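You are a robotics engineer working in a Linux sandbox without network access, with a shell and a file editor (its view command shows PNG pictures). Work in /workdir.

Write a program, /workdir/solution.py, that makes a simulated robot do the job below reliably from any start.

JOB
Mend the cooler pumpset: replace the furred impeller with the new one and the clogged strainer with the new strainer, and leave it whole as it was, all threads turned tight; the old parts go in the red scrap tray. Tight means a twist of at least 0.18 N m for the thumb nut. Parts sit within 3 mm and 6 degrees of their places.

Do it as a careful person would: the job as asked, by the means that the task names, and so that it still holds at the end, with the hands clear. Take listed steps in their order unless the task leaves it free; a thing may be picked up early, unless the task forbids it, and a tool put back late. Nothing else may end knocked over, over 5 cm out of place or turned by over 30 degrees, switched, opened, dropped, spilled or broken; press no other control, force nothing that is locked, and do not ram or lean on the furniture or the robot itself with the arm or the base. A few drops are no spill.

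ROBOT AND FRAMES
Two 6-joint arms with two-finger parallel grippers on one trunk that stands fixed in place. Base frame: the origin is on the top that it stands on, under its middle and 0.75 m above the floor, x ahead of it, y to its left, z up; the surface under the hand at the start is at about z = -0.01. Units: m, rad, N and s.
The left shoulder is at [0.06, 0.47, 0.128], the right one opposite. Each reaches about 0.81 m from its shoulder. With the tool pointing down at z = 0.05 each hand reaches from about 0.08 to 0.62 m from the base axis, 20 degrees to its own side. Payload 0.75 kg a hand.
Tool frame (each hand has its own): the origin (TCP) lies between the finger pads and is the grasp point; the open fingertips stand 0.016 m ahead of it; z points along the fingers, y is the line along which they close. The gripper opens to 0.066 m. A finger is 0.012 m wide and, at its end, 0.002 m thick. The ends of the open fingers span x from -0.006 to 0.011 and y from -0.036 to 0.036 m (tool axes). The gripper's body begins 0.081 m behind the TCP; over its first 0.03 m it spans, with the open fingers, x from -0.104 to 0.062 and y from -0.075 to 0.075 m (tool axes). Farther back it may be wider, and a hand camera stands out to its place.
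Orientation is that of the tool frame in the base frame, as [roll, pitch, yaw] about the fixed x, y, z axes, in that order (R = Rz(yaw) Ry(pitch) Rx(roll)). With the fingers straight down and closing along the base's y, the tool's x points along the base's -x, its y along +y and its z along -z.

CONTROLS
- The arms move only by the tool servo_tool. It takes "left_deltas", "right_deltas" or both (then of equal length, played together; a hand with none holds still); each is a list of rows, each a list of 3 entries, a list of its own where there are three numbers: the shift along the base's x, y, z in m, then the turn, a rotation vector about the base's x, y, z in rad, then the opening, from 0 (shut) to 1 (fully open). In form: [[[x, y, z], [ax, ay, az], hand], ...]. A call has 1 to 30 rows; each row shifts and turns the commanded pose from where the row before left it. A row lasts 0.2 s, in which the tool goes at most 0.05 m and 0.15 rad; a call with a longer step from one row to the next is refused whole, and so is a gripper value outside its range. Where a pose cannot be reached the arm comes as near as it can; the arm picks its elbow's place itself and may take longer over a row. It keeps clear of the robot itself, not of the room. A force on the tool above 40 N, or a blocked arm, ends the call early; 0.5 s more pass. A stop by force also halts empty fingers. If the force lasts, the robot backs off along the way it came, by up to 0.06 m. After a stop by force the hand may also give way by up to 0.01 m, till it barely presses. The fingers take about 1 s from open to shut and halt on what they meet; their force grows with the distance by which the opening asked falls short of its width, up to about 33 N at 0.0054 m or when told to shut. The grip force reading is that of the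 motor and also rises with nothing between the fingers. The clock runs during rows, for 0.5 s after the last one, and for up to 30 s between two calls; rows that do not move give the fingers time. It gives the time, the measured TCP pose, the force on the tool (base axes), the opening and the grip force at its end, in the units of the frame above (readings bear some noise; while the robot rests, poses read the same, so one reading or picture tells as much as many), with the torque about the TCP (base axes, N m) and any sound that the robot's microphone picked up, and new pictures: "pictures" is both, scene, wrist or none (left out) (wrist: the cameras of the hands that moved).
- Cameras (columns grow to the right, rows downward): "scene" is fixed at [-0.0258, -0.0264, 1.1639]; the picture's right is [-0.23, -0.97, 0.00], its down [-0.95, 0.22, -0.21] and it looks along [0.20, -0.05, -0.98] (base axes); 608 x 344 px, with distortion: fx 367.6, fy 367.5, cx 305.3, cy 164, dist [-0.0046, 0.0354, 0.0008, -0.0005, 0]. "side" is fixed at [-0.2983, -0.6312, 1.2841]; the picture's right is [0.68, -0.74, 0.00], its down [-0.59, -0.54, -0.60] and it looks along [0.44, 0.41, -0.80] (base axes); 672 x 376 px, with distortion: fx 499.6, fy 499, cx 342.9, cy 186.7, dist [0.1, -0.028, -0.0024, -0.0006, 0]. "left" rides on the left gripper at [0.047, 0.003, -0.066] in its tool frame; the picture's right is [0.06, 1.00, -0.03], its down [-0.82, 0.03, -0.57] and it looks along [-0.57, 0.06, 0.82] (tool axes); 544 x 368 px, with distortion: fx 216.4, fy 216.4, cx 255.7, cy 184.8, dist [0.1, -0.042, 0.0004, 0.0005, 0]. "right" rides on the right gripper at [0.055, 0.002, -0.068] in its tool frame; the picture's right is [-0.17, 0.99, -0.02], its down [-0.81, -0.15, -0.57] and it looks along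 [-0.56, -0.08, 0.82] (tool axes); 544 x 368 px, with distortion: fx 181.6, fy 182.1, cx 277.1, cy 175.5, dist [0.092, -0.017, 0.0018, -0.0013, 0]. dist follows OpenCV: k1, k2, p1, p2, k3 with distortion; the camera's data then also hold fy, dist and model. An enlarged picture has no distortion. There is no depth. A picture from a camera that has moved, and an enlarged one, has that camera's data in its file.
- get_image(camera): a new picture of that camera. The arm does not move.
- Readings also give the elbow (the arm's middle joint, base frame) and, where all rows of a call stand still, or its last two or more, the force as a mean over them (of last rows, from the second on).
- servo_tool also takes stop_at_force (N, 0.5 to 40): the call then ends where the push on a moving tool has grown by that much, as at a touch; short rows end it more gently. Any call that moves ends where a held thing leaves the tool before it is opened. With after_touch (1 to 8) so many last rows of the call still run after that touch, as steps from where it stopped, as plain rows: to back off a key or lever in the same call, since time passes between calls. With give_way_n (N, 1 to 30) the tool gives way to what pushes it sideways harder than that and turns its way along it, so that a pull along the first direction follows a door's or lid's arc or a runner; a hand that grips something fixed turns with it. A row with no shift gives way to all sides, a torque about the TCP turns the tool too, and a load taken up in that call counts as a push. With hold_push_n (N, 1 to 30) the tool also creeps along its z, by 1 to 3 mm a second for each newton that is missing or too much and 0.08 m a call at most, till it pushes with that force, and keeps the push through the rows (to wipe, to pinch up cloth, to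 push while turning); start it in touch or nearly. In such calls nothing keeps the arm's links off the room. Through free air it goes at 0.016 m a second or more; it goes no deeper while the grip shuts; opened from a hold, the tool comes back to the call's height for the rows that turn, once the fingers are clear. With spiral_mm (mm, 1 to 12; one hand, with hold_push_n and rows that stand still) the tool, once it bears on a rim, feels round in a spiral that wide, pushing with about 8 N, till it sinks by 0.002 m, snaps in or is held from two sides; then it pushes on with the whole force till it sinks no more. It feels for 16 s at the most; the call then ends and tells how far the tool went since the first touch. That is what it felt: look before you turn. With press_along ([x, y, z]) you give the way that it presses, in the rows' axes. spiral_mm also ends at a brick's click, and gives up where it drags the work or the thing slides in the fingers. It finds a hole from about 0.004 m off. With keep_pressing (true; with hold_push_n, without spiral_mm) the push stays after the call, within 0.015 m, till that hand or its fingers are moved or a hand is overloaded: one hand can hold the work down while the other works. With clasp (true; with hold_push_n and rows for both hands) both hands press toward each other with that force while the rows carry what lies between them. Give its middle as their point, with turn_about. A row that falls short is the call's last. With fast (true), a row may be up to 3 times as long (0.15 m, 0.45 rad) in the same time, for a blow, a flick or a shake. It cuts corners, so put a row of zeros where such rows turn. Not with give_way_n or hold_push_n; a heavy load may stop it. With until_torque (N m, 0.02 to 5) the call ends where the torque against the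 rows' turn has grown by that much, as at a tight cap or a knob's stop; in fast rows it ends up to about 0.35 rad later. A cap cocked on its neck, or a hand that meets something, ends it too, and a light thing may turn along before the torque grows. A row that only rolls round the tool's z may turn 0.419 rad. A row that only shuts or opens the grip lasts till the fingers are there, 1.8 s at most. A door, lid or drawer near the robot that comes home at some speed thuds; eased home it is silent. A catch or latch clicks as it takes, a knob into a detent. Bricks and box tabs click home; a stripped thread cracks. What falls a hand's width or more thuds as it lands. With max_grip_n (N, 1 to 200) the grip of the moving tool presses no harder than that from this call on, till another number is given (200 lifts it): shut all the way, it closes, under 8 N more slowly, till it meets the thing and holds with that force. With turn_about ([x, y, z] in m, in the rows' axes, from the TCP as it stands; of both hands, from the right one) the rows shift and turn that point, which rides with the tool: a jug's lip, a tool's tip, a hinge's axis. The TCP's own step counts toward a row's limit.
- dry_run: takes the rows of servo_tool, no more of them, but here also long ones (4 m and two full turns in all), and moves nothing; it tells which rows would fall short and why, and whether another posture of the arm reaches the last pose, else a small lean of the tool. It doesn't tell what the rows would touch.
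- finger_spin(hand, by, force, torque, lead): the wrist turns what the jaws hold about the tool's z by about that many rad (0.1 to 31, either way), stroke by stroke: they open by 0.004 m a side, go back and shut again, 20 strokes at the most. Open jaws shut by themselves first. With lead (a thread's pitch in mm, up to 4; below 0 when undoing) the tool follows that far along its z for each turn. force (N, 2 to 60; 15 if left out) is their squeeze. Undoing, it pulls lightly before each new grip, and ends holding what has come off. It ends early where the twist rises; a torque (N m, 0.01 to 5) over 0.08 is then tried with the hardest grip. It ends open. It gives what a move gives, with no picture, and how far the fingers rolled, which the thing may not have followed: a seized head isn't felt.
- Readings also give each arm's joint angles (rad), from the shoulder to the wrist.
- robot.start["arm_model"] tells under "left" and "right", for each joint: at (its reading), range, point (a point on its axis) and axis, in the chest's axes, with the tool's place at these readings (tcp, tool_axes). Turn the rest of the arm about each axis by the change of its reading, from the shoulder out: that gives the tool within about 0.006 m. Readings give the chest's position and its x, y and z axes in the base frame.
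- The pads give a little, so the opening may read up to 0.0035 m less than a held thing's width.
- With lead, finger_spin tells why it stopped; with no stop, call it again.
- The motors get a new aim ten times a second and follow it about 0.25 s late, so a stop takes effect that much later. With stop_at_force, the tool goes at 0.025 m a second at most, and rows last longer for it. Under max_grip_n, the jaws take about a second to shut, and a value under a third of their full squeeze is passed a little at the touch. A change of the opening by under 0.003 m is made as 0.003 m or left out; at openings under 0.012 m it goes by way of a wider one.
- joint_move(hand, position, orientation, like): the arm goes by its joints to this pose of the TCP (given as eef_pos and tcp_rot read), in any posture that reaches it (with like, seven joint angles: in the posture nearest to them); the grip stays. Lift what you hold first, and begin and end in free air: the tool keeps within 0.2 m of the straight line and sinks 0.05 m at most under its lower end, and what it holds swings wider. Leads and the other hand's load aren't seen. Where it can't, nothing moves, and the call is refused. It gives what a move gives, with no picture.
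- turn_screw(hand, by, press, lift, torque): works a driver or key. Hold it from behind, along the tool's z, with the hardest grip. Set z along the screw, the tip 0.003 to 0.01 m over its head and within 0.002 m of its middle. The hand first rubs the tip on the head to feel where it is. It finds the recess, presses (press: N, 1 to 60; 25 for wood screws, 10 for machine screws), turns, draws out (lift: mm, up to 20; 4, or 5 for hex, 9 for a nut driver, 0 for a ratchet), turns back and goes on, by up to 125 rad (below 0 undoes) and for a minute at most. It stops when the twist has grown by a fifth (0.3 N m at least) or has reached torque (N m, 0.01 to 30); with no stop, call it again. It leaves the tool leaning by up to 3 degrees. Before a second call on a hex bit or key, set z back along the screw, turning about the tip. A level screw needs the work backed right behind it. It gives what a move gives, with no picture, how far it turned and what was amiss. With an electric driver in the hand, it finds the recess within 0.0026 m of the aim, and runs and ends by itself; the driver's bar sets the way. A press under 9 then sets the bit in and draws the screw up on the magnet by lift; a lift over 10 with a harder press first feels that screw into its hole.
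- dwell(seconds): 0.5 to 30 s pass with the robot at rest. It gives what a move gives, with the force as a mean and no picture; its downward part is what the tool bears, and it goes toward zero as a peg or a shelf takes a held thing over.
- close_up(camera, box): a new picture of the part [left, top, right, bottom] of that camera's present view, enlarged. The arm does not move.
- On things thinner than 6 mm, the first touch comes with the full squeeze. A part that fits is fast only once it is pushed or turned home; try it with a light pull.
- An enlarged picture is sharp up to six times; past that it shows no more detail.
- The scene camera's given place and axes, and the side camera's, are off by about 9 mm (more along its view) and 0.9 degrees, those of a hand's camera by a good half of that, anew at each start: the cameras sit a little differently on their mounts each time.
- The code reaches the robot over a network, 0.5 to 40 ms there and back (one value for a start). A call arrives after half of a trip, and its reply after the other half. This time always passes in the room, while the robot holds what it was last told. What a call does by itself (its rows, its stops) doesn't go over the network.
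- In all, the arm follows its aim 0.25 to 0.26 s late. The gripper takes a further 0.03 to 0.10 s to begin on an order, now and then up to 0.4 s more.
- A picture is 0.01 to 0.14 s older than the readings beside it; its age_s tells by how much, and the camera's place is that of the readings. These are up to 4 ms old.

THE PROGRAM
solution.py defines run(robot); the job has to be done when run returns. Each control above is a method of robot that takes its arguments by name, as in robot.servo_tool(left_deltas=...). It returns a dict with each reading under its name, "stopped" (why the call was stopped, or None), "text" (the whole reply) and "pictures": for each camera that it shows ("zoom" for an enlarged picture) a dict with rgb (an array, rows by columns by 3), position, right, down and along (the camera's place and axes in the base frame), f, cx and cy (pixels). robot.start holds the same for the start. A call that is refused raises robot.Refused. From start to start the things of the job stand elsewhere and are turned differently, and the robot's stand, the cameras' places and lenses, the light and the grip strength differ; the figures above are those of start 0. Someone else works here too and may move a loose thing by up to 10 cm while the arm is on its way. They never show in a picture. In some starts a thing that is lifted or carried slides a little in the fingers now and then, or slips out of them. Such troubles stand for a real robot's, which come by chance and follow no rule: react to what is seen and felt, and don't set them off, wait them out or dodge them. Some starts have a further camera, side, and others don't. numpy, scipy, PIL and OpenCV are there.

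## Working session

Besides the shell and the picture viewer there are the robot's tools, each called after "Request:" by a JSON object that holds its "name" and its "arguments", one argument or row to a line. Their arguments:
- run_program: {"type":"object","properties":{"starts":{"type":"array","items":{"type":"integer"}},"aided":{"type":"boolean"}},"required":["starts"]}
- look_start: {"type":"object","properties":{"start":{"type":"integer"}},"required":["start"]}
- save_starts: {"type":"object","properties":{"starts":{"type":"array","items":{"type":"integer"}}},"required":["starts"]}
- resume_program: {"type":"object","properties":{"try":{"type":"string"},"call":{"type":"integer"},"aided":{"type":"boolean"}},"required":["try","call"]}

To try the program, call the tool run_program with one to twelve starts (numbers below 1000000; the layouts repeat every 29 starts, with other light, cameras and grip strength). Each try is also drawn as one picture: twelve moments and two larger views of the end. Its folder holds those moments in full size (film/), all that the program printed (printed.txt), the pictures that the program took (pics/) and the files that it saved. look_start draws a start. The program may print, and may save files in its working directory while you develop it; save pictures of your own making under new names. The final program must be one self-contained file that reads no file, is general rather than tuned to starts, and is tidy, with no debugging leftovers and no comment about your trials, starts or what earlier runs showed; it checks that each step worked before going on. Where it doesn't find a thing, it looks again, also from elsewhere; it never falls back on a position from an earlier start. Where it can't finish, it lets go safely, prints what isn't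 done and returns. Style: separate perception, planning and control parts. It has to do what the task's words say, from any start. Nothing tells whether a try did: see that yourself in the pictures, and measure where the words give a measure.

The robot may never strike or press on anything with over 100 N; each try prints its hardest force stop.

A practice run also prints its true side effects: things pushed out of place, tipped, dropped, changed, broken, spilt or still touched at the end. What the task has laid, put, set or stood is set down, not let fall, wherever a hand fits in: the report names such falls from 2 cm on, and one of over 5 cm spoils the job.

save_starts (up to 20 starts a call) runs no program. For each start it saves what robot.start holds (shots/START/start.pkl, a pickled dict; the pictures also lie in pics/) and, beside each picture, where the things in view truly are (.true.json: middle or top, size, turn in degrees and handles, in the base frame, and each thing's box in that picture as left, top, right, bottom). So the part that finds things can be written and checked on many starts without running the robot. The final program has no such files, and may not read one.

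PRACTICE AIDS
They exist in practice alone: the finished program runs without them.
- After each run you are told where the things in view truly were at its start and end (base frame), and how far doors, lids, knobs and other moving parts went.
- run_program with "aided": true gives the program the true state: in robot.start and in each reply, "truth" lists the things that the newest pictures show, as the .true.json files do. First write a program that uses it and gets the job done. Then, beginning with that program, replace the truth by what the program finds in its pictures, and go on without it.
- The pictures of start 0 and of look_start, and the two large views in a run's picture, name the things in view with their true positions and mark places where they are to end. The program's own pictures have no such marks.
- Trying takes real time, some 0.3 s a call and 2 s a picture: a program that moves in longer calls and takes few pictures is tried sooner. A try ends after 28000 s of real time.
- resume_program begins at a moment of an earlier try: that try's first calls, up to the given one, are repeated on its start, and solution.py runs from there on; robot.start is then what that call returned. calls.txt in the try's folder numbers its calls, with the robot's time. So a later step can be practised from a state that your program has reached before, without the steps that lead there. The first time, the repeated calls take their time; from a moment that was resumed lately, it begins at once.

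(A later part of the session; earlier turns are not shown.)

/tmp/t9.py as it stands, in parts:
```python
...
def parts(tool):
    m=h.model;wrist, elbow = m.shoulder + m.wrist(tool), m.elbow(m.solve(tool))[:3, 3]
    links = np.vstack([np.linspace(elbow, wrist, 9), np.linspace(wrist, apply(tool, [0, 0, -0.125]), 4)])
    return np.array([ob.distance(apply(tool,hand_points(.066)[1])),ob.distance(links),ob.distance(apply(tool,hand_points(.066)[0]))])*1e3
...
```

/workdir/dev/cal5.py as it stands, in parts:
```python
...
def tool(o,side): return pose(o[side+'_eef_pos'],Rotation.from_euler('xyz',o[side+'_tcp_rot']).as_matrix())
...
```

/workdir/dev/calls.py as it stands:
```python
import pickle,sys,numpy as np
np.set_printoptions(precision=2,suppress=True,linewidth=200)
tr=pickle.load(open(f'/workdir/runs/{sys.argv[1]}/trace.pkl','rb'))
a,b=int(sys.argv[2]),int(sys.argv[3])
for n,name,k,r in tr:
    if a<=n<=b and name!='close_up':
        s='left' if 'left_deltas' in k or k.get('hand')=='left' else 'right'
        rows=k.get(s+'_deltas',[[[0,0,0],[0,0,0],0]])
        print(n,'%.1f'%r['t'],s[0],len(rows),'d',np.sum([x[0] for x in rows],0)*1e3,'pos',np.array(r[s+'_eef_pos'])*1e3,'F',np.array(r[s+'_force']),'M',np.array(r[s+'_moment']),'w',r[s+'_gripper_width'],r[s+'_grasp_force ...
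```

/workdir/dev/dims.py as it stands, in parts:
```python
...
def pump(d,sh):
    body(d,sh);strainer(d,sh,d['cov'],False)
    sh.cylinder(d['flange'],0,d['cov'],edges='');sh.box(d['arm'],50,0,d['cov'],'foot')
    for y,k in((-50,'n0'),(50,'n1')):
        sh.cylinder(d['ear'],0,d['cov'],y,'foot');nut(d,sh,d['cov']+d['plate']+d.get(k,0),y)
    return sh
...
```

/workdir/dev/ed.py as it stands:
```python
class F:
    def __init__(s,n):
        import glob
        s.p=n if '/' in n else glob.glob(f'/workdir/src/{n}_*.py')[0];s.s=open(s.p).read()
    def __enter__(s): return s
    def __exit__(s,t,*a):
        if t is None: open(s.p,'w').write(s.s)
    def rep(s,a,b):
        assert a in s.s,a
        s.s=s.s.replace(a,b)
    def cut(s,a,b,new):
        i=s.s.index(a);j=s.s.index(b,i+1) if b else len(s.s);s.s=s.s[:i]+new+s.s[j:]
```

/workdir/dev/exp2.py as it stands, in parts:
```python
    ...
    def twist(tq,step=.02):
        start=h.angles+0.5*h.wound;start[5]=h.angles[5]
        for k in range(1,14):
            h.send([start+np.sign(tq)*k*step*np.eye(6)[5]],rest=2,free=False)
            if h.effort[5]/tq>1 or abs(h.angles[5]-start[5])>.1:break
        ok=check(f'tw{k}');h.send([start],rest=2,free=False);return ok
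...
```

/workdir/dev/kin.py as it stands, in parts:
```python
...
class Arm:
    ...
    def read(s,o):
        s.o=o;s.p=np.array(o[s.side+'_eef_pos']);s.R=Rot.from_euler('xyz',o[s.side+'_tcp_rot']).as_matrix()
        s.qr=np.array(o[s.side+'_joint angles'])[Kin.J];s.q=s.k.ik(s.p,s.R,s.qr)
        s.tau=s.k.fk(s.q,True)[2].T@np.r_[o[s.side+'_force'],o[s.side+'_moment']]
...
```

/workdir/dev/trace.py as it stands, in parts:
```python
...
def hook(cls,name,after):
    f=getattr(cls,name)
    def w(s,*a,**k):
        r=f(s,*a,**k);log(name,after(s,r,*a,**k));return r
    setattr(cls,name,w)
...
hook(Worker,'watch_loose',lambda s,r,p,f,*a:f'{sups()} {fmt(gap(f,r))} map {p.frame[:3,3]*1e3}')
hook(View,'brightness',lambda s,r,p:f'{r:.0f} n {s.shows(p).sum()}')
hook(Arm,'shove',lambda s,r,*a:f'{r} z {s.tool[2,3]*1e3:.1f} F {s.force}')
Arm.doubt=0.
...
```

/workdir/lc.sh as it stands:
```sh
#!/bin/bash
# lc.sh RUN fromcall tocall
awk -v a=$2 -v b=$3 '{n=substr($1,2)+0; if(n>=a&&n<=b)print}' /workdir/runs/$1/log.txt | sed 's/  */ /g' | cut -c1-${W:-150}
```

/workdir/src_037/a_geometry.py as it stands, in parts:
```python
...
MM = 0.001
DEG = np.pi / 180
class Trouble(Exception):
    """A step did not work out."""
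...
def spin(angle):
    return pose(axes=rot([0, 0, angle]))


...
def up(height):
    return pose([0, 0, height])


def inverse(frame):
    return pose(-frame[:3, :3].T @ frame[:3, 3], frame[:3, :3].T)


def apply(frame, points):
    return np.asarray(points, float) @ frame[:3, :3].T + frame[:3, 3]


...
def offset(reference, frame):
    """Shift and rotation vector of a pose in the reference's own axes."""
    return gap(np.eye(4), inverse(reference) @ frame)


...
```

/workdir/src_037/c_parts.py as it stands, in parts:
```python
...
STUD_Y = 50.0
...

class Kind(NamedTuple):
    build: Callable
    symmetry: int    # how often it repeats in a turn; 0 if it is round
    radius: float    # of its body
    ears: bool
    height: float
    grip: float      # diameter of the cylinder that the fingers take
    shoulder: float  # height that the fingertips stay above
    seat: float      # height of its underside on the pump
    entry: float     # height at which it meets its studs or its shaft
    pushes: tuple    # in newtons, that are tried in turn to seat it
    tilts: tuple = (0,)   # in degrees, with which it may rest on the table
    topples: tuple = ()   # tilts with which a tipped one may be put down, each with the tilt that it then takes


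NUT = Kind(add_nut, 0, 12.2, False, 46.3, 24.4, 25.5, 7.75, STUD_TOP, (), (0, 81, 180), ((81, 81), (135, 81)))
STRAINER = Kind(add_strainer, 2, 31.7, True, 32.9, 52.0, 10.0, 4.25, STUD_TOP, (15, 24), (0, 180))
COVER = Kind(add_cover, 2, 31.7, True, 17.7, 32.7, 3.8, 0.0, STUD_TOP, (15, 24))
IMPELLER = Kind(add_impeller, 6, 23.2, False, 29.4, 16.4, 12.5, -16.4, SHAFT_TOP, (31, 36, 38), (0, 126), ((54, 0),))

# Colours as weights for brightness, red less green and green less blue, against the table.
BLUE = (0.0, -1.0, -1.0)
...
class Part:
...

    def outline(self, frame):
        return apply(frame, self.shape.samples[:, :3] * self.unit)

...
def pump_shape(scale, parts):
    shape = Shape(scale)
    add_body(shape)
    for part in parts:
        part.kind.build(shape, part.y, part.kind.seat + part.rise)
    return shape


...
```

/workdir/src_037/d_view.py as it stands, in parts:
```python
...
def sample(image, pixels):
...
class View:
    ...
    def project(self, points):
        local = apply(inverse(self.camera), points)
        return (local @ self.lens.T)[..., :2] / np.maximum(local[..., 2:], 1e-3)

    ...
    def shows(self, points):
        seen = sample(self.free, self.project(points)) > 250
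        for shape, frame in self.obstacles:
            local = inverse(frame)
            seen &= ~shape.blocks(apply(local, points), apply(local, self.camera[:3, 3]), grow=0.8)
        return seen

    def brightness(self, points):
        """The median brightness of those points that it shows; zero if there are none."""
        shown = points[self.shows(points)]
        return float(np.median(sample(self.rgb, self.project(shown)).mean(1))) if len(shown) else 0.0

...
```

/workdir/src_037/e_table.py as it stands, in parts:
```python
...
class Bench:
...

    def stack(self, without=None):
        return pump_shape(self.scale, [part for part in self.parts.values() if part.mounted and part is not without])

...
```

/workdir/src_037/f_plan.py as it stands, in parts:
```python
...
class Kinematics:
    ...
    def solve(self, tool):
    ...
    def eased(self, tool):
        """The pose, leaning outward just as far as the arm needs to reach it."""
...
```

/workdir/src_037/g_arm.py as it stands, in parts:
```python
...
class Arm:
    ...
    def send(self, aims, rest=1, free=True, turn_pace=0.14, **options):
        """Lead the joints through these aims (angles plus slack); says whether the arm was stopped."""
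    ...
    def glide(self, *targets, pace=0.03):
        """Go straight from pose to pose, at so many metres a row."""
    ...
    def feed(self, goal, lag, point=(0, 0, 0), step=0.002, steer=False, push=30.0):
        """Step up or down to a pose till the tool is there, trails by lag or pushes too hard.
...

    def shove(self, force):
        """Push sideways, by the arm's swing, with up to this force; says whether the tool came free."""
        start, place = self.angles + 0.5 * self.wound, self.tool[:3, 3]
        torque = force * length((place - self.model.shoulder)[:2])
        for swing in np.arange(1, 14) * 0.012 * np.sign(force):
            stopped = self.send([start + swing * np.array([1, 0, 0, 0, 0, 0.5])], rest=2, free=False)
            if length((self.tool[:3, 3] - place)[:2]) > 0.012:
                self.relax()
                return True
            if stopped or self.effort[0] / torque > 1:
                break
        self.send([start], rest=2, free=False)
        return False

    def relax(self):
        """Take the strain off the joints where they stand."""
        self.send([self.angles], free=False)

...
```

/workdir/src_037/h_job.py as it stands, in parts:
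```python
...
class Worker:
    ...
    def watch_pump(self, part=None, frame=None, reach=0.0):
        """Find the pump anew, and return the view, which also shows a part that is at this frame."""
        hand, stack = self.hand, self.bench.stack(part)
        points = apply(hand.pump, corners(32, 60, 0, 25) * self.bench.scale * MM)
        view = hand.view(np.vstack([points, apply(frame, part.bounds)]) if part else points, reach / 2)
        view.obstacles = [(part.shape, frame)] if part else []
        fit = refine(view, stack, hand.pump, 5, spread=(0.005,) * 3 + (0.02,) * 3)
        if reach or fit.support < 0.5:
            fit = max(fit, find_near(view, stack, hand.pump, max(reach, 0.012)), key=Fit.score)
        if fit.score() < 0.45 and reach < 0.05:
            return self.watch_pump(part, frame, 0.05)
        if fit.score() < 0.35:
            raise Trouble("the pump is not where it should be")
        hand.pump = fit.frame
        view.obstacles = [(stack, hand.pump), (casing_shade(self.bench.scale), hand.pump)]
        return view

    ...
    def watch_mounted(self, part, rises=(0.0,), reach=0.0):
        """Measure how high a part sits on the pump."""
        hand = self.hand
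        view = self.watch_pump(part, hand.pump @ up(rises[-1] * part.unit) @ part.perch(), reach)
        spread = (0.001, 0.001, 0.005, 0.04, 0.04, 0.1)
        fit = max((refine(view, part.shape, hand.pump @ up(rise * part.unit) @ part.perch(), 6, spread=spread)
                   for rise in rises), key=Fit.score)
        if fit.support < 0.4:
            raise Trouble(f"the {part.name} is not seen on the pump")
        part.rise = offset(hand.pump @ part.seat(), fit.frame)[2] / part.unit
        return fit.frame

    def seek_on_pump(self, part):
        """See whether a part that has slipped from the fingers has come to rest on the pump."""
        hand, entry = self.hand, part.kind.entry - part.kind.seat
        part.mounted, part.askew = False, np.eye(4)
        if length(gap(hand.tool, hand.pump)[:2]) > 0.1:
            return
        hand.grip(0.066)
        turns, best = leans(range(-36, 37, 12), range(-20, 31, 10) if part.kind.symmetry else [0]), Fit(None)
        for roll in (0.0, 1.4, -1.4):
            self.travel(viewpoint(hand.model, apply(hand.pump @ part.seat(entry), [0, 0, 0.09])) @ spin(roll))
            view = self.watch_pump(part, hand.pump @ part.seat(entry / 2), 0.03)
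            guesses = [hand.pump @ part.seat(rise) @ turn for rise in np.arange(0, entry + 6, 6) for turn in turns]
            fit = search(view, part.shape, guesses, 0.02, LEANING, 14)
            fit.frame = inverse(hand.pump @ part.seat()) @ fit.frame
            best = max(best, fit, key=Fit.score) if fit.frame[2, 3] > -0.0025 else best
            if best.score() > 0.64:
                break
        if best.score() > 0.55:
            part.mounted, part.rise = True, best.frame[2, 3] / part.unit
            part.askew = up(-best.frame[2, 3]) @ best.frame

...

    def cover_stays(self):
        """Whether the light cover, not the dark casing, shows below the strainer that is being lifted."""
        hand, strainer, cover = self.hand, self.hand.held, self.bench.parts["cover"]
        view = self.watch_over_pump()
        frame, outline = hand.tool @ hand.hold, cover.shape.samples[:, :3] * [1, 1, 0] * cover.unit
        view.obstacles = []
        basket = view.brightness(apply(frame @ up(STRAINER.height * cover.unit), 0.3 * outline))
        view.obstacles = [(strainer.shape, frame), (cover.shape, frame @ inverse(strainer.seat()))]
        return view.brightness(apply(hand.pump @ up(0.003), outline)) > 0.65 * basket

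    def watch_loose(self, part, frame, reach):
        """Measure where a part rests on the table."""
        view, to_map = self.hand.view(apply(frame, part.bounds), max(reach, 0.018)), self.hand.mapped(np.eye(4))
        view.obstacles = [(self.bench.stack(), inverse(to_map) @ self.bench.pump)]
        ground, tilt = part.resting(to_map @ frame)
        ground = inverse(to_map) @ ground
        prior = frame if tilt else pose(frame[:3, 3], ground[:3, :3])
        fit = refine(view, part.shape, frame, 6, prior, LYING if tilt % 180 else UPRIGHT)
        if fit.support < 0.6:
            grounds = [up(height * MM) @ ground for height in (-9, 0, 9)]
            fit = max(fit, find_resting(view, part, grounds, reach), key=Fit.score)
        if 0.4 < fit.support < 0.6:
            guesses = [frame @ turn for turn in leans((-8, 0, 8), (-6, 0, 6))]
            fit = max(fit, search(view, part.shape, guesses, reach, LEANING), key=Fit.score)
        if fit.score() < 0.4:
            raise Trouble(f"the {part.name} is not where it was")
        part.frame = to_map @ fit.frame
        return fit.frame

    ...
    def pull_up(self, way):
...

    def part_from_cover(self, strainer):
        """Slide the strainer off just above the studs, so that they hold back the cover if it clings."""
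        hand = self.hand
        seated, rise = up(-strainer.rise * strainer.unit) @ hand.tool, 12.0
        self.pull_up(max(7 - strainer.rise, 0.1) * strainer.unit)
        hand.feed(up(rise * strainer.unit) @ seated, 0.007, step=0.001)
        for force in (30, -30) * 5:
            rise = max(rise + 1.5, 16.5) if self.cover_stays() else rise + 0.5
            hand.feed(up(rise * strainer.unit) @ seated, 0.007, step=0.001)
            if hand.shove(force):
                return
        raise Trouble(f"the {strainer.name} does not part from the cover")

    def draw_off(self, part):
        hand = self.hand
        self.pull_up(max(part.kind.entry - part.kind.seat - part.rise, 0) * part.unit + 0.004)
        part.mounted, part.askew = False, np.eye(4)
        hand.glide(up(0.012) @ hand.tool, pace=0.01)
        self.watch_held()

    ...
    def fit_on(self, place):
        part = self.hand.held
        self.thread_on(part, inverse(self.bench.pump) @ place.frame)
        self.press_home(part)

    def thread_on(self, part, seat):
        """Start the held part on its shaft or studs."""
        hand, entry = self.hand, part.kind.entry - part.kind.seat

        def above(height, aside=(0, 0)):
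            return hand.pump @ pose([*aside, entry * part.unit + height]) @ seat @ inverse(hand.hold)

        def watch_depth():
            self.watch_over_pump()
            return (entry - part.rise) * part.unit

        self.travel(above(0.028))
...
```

```bash
cd /workdir && grep "CHK\|RESULT\|!!" runs/041_start8/log.txt | tr -s ' ' | sed 's/ [0-9]*\] CHK//' | cut -c1-130
```

```text
[271 a start False [-0.2 1. 13.3] yaw 0.1 tw -0.08 [ 0. 1. 13.] z 13.5 tool 11.4 -83.0 -83.0
[278 tw6 True [ 2.8 2.1 14.4] yaw -5.9 tw -0.02 [ 2. 2. 27.] z 15.5 tool 13.7 -89.0 -83.0
[279 407] RESULT a+0
[281 end True [ 3.2 1.9 14.5] yaw 0.1 tw -0.01 [ 3. 2. 27.] z 15.5 tool 13.6 -83.0 -83.0
[316 b start False [-1. 0.5 9. ] yaw -0.2 tw 0.02 [ 0. 0. 12.] z 9.3 tool 9.3 -83.0 -83.0
[328 tw2 False [-0. 0.3 13.8] yaw -1.0 tw 0.43 [ 0. 0. 12.] z 14.5 tool 14.5 -84.0 -84.0
[334 tw3 False [-0. 0.5 10.5] yaw 1.1 tw -0.54 [ 0. 0. 12.] z 10.4 tool 11.2 -82.0 -82.0
[351 tw4 False [-2.4 -1.4 14.9] yaw -2.3 tw 0.63 [-1. -1. 17.] z 15.5 tool 15.7 -86.0 -83.0
[358 tw4 True [-0.2 -0. 12.6] yaw 1.5 tw -0.71 [ 0. 0. 25.] z 13.5 tool 13.5 -82.0 -84.0
[359 477] RESULT b+3
[361 end True [-0.1 0. 12.5] yaw -0.2 tw 0.05 [ 0. 0. 25.] z 13.5 tool 13.5 -84.0 -84.0
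[381 a start True [-0.1 -1.1 9.1] yaw -0.6 tw 0.04 [ 0. -1. 21.] z 9.3 tool 9.5 -84.0 -84.0
[381 495] RESULT a+-1
[383 end True [-0.1 -1.1 9. ] yaw -0.7 tw 0.04 [ 0. -1. 21.] z 9.3 tool 9.6 -84.0 -84.0
[418 a start True [ 0.3 -1.5 8.8] yaw 0.1 tw 0.03 [ 1. -2. 21.] z 9.3 tool 9.8 -83.0 -83.0
[418 527] RESULT a+-1
[420 end True [ 0.4 -1.9 8.3] yaw 0.1 tw -0.03 [ 1. -2. 21.] z 9.3 tool 9.4 -83.0 -83.0
[452 a start True [ 0. -1.7 9. ] yaw 0.1 tw -0.01 [ 0. -1. 22.] z 10.4 tool 10.2 -83.0 -83.0
[452 556] RESULT a+-1
[454 end True [ 0.4 -2. 9.7] yaw 0.2 tw -0.04 [ 1. -2. 22.] z 10.4 tool 10.8 -83.0 -83.0
[483 b start True [ 0.8 -1.4 9.8] yaw -0.2 tw 0.05 [ 1. -1. 22.] z 10.4 tool 10.7 -83.0 -83.0
[483 583] RESULT b+-1
[485 end True [ 0.7 -1.4 9.7] yaw -0.5 tw 0.05 [ 1. -1. 22.] z 10.4 tool 10.7 -84.0 -83.0
[515 b start True [-0.2 -1.1 9.1] yaw -0.9 tw 0.01 [-1. -1. 21.] z 9.3 tool 9.4 -84.0 -84.0
[515 611] RESULT b+-1
[517 end True [-0.2 -0.7 9.8] yaw -0.8 tw 0.10 [-1. -1. 22.] z 10.4 tool 10.5 -84.0 -84.0
[543 b start False [ 0. -1.2 10.4] yaw 0.1 tw 0.02 [ 0. -1. 11.] z 10.4 tool 10.5 -83.0 -83.0
[551 tw3 False [ 0. -0.5 14.4] yaw -1.1 tw 0.50 [ 0. 0. 12.] z 14.5 tool 14.3 -84.0 -84.0
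[557 tw3 False [-0.1 -0.6 11.1] yaw 1.1 tw -0.62 [ 0. 0. 12.] z 11.4 tool 11.2 -82.0 -82.0
[571 tw3 False [-0. -0.5 13.9] yaw -1.1 tw 0.53 [ 0. 0. 12.] z 14.5 tool 14.1 -84.0 -84.0
[581 tw3 False [-0.1 -0.5 14.5] yaw 1.2 tw -0.52 [ 0. 0. 12.] z 14.5 tool 14.8 -82.0 -82.0
[586 tw3 False [ 0. -0.5 14.6] yaw -1.2 tw 0.55 [ 0. 0. 12.] z 14.5 tool 14.8 -84.0 -84.0
[598 tw6 True [-0.8 -1.7 15.1] yaw 6.5 tw -0.05 [-1. -1. 27.] z 15.5 tool 15.8 -77.0 -83.0
[599 688] RESULT b+5
[601 end True [-0.1 -1.3 15.1] yaw 0.3 tw 0.02 [ 0. -1. 27.] z 15.5 tool 15.5 -83.0 -83.0
[682 b start False [-0.4 1. 10.4] yaw 0.0 tw 0.05 [ 0. 0. 11.] z 10.4 tool 9.5 -83.0 -83.0
[694 tw6 False [-1.4 0.8 15.8] yaw -5.0 tw 0.44 [ 0. 3. 18.] z 15.5 tool 14.8 -88.0 -84.0
[700 tw3 True [ 0.3 -0.1 12.6] yaw 1.1 tw -0.56 [ 0. 0. 25.] z 13.5 tool 12.9 -82.0 -83.0
[701 772] RESULT b+1
[703 end True [ 0.4 -0.1 14.3] yaw 0.2 tw 0.01 [ 0. 0. 27.] z 15.5 tool 14.4 -83.0 -83.0
```

```bash
cd /workdir && PYTHONPATH=dev python3 - <<'EOF'
from ed import F
with F('g') as f:
    f.cut("    def shove(self, force):","    def relax(self):",'''    def twist(self, frame, angle):
        """Turn about a frame's z, and back again if that takes force; says whether it went freely."""
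        start, wound = self.tool, np.clip(self.wound, -self.slack, self.slack) * [0, 0.8, 0.8, 0, 1, 0]
        for share in (0.1, 0.2, 0.3, 0.5, 1):
            target = self.model.eased(frame @ spin(share * angle) @ inverse(frame) @ start)
            if self.send([self.model.solve(target) + wound], rest=2, free=False) or abs(self.effort[5]) > 0.35:
                self.send([self.model.solve(start) + wound], free=False)
                return False
        return True

''')
with F('e') as f:
    f.rep('''    def stack(self, without=None):
        return pump_shape(self.scale, [part for part in self.parts.values() if part.mounted and part is not without])''',
'''    def stack(self, *without):
        return pump_shape(self.scale, [part for part in self.parts.values() if part.mounted and part not in without])''')
with F('h') as f:
    f.rep('''        hand, stack = self.hand, self.bench.stack(part)
''','''        hand, stack = self.hand, self.bench.stack(part, self.hand.held)
        load = [(hand.held.shape, hand.tool @ hand.hold)] if hand.held not in (None, part) else []
''')
    f.rep("view.obstacles = [(part.shape, frame)] if part else []","view.obstacles = load + [(part.shape, frame)] if part else load")
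    f.rep("view.obstacles = [(stack, hand.pump), (casing_shade","view.obstacles = load + [(stack, hand.pump), (casing_shade")
    f.rep('''        if fit.support < 0.4:
            raise Trouble(f"the {part.name} is not seen on the pump")''','''        if fit.support < 0.4:
            hand.lost = part
            raise Trouble(f"the {part.name} is not seen on the pump")''')
    f.cut("    def cover_stays(self):","    def watch_loose(",'''    def cover_stays(self):
        """Whether the cover's white ears, not the casing's black lugs, show beside the turned strainer."""
        hand, strainer, cover = self.hand, self.hand.held, self.bench.parts["cover"]
        view = self.watch_pump(cover, hand.pump @ cover.seat())
        ring = np.array([apply(spin(turn * DEG), [6 * cover.unit, 0, 0]) for turn in range(0, 360, 10)])
        view.obstacles = []
        basket = view.whiteness(apply(hand.tool @ hand.hold @ up(STRAINER.height * cover.unit), ring))
        view.obstacles = [(strainer.shape, hand.tool @ hand.hold @ up(-depth * MM)) for depth in (0, 4)]
        ears = np.vstack([ring + cover.unit * np.array([0, y, 2.0]) for y in (-STUD_Y, -38, 38, STUD_Y)])
        return view.whiteness(apply(hand.pump, ears)) > 0.85 * basket

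''')
    f.cut("    def part_from_cover(self, strainer):","    def draw_off(",'''    def part_from_cover(self, strainer):
        """Twist the strainer as soon as it is above the studs, while they still hold a cover that clings to it."""
        hand = self.hand
        seat = strainer.seat() @ spin(np.pi * ((hand.tool @ hand.hold)[:3, 1] @ hand.pump[:3, 1] < 0))
        self.pull_up(max(7 - strainer.rise, 0.1) * strainer.unit)
        for _ in range(30):
            hand.feed(up(0.0008) @ hand.tool, 0.005, step=0.0005)
            if hand.twist(hand.tool @ hand.hold, np.copysign(0.6, -hand.angles[5])):
                if self.cover_stays():
                    return
                hand.glide(up(0.012) @ hand.tool, pace=0.005)
                self.thread_on(strainer, seat, COVER.entry)
                hand.feed(up(-0.004) @ hand.tool, 0.003)
        raise Trouble(f"the {strainer.name} does not part from the cover")

''')
    f.rep("self.thread_on(part, inverse(self.bench.pump) @ place.frame)","self.thread_on(part, inverse(self.bench.pump) @ place.frame, part.kind.entry)")
    f.rep('''    def thread_on(self, part, seat):
        """Start the held part on its shaft or studs."""
        hand, entry = self.hand, part.kind.entry - part.kind.seat
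''','''    def thread_on(self, part, seat, entry):
        """Start the held part on its shaft or studs."""
        hand = self.hand
''')
    f.rep("hand, entry = self.hand, part.kind.entry - part.kind.seat","hand, entry = self.hand, part.kind.entry")
    f.rep("part.kind.entry - part.kind.seat - part.rise","part.kind.entry - part.rise")
with F('d') as f:
    f.cut("    def brightness(self, points):","    def outline(",'''    def whiteness(self, points):
        """The median of the darkest colour channel at those points that it shows; zero if there are none."""
        shown = points[self.shows(points)]
        return float(np.median(sample(self.rgb, self.project(shown)).min(1))) if len(shown) else 0.0

''')
with F('c') as f:
    f.cut("class Kind(NamedTuple):","# Colours as weights",'''class Kind(NamedTuple):
    build: Callable
    symmetry: int         # how often it repeats in a turn; 0 if it is round
    radius: float         # of its body
    ears: bool
    height: float
    grip: float           # diameter of the cylinder that the fingers take
    shoulder: float       # height that the fingertips stay above
    seat: float           # height of its underside on the pump
    entry: float          # how far above its seat it meets its studs or its shaft
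    pushes: tuple         # in newtons, that are tried in turn to seat it
    tilts: tuple = (0,)   # in degrees, with which it may rest on the table
    topples: tuple = ()   # tilts with which a tipped one may be put down, each with the tilt that it then takes


NUT = Kind(add_nut, 0, 12.2, False, 46.3, 24.4, 25.5, 7.75, 12.05, (), (0, 81, 180), ((81, 81), (135, 81)))
STRAINER = Kind(add_strainer, 2, 31.7, True, 32.9, 52.0, 10.0, 4.25, 15.55, (15, 24), (0, 180))
COVER = Kind(add_cover, 2, 31.7, True, 17.7, 32.7, 3.8, 0.0, 19.8, (15, 24))
IMPELLER = Kind(add_impeller, 6, 23.2, False, 29.4, 16.4, 12.5, -16.4, 19.0, (31, 36, 38), (0, 126), ((54, 0),))

''')
import re
t=open('dev/trace.py').read()
t=t.replace("hook(View,'brightness'","hook(View,'whiteness'").replace("hook(Arm,'shove',lambda s,r,*a:f'{r} z {s.tool[2,3]*1e3:.1f} F {s.force}')","hook(Arm,'twist',lambda s,r,*a:f'{r} z {s.tool[2,3]*1e3:.1f} rise {offset(s.pump@s.held.seat(),s.tool@s.hold)[2]/s.held.unit:.1f}')")
open('dev/trace.py','w').write(t)
EOF
grep -n "entry\|SHAFT_TOP" src/*.py | cut -c1-150; echo; ./lc.sh 037_start23 40 75; python3 dev/calls.py 037_start23 54 62 q | cut -c1-170;  ./lc.sh 037_start19 940 962; python3 dev/calls.py 037_start19 952 958 q | cut -c1-170
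```

```text
src/c_parts.py:5:SHAFT_TOP = 2.6
src/c_parts.py:75:    entry: float          # how far above its seat it meets its studs or its shaft
src/h_job.py:103:        hand, entry = self.hand, part.kind.entry
src/h_job.py:110:            self.travel(viewpoint(hand.model, apply(hand.pump @ part.seat(entry), [0, 0, 0.09])) @ spin(roll))
src/h_job.py:111:            view = self.watch_pump(part, hand.pump @ part.seat(entry / 2), 0.03)
src/h_job.py:112:            guesses = [hand.pump @ part.seat(rise) @ turn for rise in np.arange(0, entry + 6, 6) for turn in turns]
src/h_job.py:257:                self.thread_on(strainer, seat, COVER.entry)
src/h_job.py:263:        self.pull_up(max(part.kind.entry - part.rise, 0) * part.unit + 0.004)
src/h_job.py:299:        self.thread_on(part, inverse(self.bench.pump) @ place.frame, part.kind.entry)
src/h_job.py:302:    def thread_on(self, part, seat, entry):
src/h_job.py:307:            return hand.pump @ pose([*aside, entry * part.unit + height]) @ seat @ inverse(hand.hold)
src/h_job.py:311:            return (entry - part.rise) * part.unit

[40 73] watch_mounted 0.78 0.78 rise 1.75 [ 0.31 -0.01 0. 0.38 -0.23 -0. ] tool [-3.4 2.79 66.45] [-0.3 -0.51] w 0.0329
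[43 77] roll 2.706 cmd 2.704 twist -0.03 False
[47 82] close_on 23.2 of 24.2 hold [ 0.37 -1.66 47.04] [0.28 0.43]
[48 85] roll -2.695 cmd -2.701 twist -0.02 False
[49 85] watch_mounted 0.75 0.79 rise 3.39 [0.56 0.13 0. 0.16 0.14 0.01] tool [-0.04 -0.08 46.01] [-0.36 -0.04] w 0.0232
[51 90] roll 2.699 cmd 2.699 twist 0.01 False
[55 95] close_on 23.2 of 24.2 hold [-0.04 -0.85 42.81] [-0.23 -0.19]
[56 98] roll -2.695 cmd -2.707 twist -0.04 False
[57 98] watch_mounted 0.74 0.80 rise 4.15 [ 0.54 0.12 0. 0.28 0.23 -0. ] tool [ 0.32 0.32 43.05] [-0.65 -0.56] w 0.0232
[59 104] !! servo_tool ['stopped in row 16 (right hand): the arm was blocked (hand on something outside); the commanded pose is now the measured one']
[59 104] roll 1.989 cmd 2.075 twist 1.24 True
[60 105] !! servo_tool ['stopped in row 4 (right hand): the arm was blocked (hand on something outside); the commanded pose is now the measured one']
[60 105] !! TROUBLE the right arm was stopped on its way ['remove_nut', 'unscrew', 'grip_nut', 'settle', 'glide']
[72 128] watch_mounted 0.67 0.83 rise 2.66 [-0.34 -0.08 0. 0.34 -0.6 -0. ] tool [-3.42 0.96 94.25] [0.84 1.39] w 0.0332
54 93.2 r 2 d [ 0.28  0.06 -0.7 ] pos [345.5 -28.3 180.5] F [ 8.2 10.6  6. ] M [-0.17  0.21  0.  ] w 0.0332 0.1 q [0.967, 0.637, 0.78, 0.082, 1.709, 2.681]
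55 94.9 r 3 d [0. 0. 0.] pos [346.  -28.3 178.5] F [-13.  -19.1  -9.1] M [ 0.28 -0.32 -0.02] w 0.0232 15.3 q [0.965, 0.637, 0.787, 0.082, 1.703, 2.676]
56 98.5 r 15 d [ 0.    0.   -0.02] pos [346.4 -28.4 179.6] F [-11.8 -18.  -10. ] M [ 0.32 -0.17 -0.07] w 0.0232 15.8 q [0.963, 0.649, 0.764, 0.084, 1.723, -2.697]
58 99.9 r 3 d [0. 0. 0.] pos [345.1 -27.7 178.9] F [ 9.3 13.9  6.4] M [-0.25  0.21 -0.03] w 0.0332 0.1 q [0.967, 0.649, 0.764, 0.084, 1.723, -2.698]
59 103.7 r 16 d [-0.39  0.6  -1.61] pos [333.1 -23.9 172.2] F [ 3.8 -1.2 -1.9] M [0.33 1.17 1.26] w 0.0335 0.8 q [0.983, 0.649, 0.787, 0.103, 1.721, 1.988]
60 105.0 r 8 d [ 9.93 -4.83 18.77] pos [333.5 -24.2 172.6] F [ -4.7 -12.4  -8.3] M [0.42 0.81 0.89] w 0.0335 2.2 q [0.976, 0.639, 0.806, 0.117, 1.703, 1.972]
61 106.0 l 2 d [-1.95 -1.36  1.39] pos [286.8 521.1 282.3] F [7.  0.8 4. ] M [ 0.12 -0.07  0.04] w 0.066 0.1 q [-0.227, -0.403, 1.791, 0.005, 1.752, -0.225]
62 107.1 l 3 d [0. 0. 0.] pos [286.8 521.1 282.3] F [5.8 0.3 3.5] M [ 0.14 -0.07  0.02] w 0.066 0.0 q [-0.227, -0.403, 1.791, 0.007, 1.752, -0.225]
[940 1208] roll -1.187 cmd -1.184 twist 0.12 False
[941 1209] roll -0.883 cmd -0.884 twist 0.10 False
[942 1210] roll -0.589 cmd -0.584 twist 0.10 False
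[943 1211] roll -0.288 cmd -0.284 twist 0.12 False
[944 1212] roll 0.011 cmd 0.016 twist 0.12 False
[945 1214] roll 0.311 cmd 0.316 twist 0.11 False
[946 1215] roll 0.613 cmd 0.616 twist 0.10 False
[947 1216] roll 0.911 cmd 0.916 twist 0.08 False
[948 1217] roll 1.214 cmd 1.216 twist 0.11 False
[949 1218] roll 1.512 cmd 1.516 twist 0.08 False
[950 1219] roll 1.810 cmd 1.816 twist 0.07 False
[951 1220] roll 2.113 cmd 2.116 twist 0.11 False
[952 1222] roll 2.412 cmd 2.416 twist 0.08 False
[953 1223] roll 2.694 cmd 2.699 twist 0.09 False
[954 1223] watch_mounted 0.66 0.71 rise 1.32 [-0.21 -0.33 -0. 0.18 0.25 -0. ] tool [-0.04 0.04 37.37] [-1.26 2.37] w 0.0232
[956 1228] !! servo_tool ['stopped in row 16 (left hand): the arm was blocked (hand on something outside); the commanded pose is now the measured one'
[956 1228] roll -2.566 cmd -2.569 twist -0.04 True
[957 1230] !! servo_tool ['stopped in row 4 (left hand): the force on the tool passed its limit at 40 N (the readings are from after the stop); the co
[957 1230] !! TROUBLE the left arm was stopped on its way ['fasten_nut', 'screw_down', 'grip_nut', 'settle', 'glide']
952 1221.5 l 3 d [ 0.02 -0.02 -0.13] pos [303.8  -0.9 179.9] F [-0.7  0.1  1. ] M [0.43 0.14 0.07] w 0.0232 32.7 q [1.086, 0.723, 0.627, 0.021, 1.82, -2.412]
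953 1222.6 l 3 d [ 0.01 -0.01 -0.12] pos [303.7  -1.1 179.7] F [  6.4 -16.5   7.9] M [ 0.7  -0.18  0.07] w 0.0232 32.9 q [1.086, 0.723, 0.627, 0.019, 1.819, -2.695]
955 1224.0 l 3 d [0. 0. 0.] pos [304.5  -2.9 178.9] F [ 11.4 -22.4   9.4] M [0.22 0.08 0.04] w 0.0344 0.1 q [1.086, 0.723, 0.63, 0.021, 1.806, -2.705]
956 1228.4 l 16 d [-0.61 -1.35 -5.06] pos [267.2 -18.  181.8] F [-2.1  6.1  1.3] M [-0.04 -0.32 -0.04] w 0.034 0.0 q [1.147, 0.717, 0.63, 0.061, 1.817, 2.566]
957 1229.5 l 4 d [38.58 21.34 31.15] pos [273.7 -16.3 193.1] F [-9.8 23.1 -9.8] M [-0.17 -0.16  0.03] w 0.0344 0.3 q [1.138, 0.668, 0.679, 0.051, 1.765, 2.623]
958 1230.5 l 2 d [0.89 1.64 8.59] pos [273.3 -15.6 193.8] F [-6.6 13.9 -9.1] M [-0.26 -0.21 -0.03] w 0.0344 0.0 q [1.138, 0.67, 0.675, 0.051, 1.77, 2.62]
```

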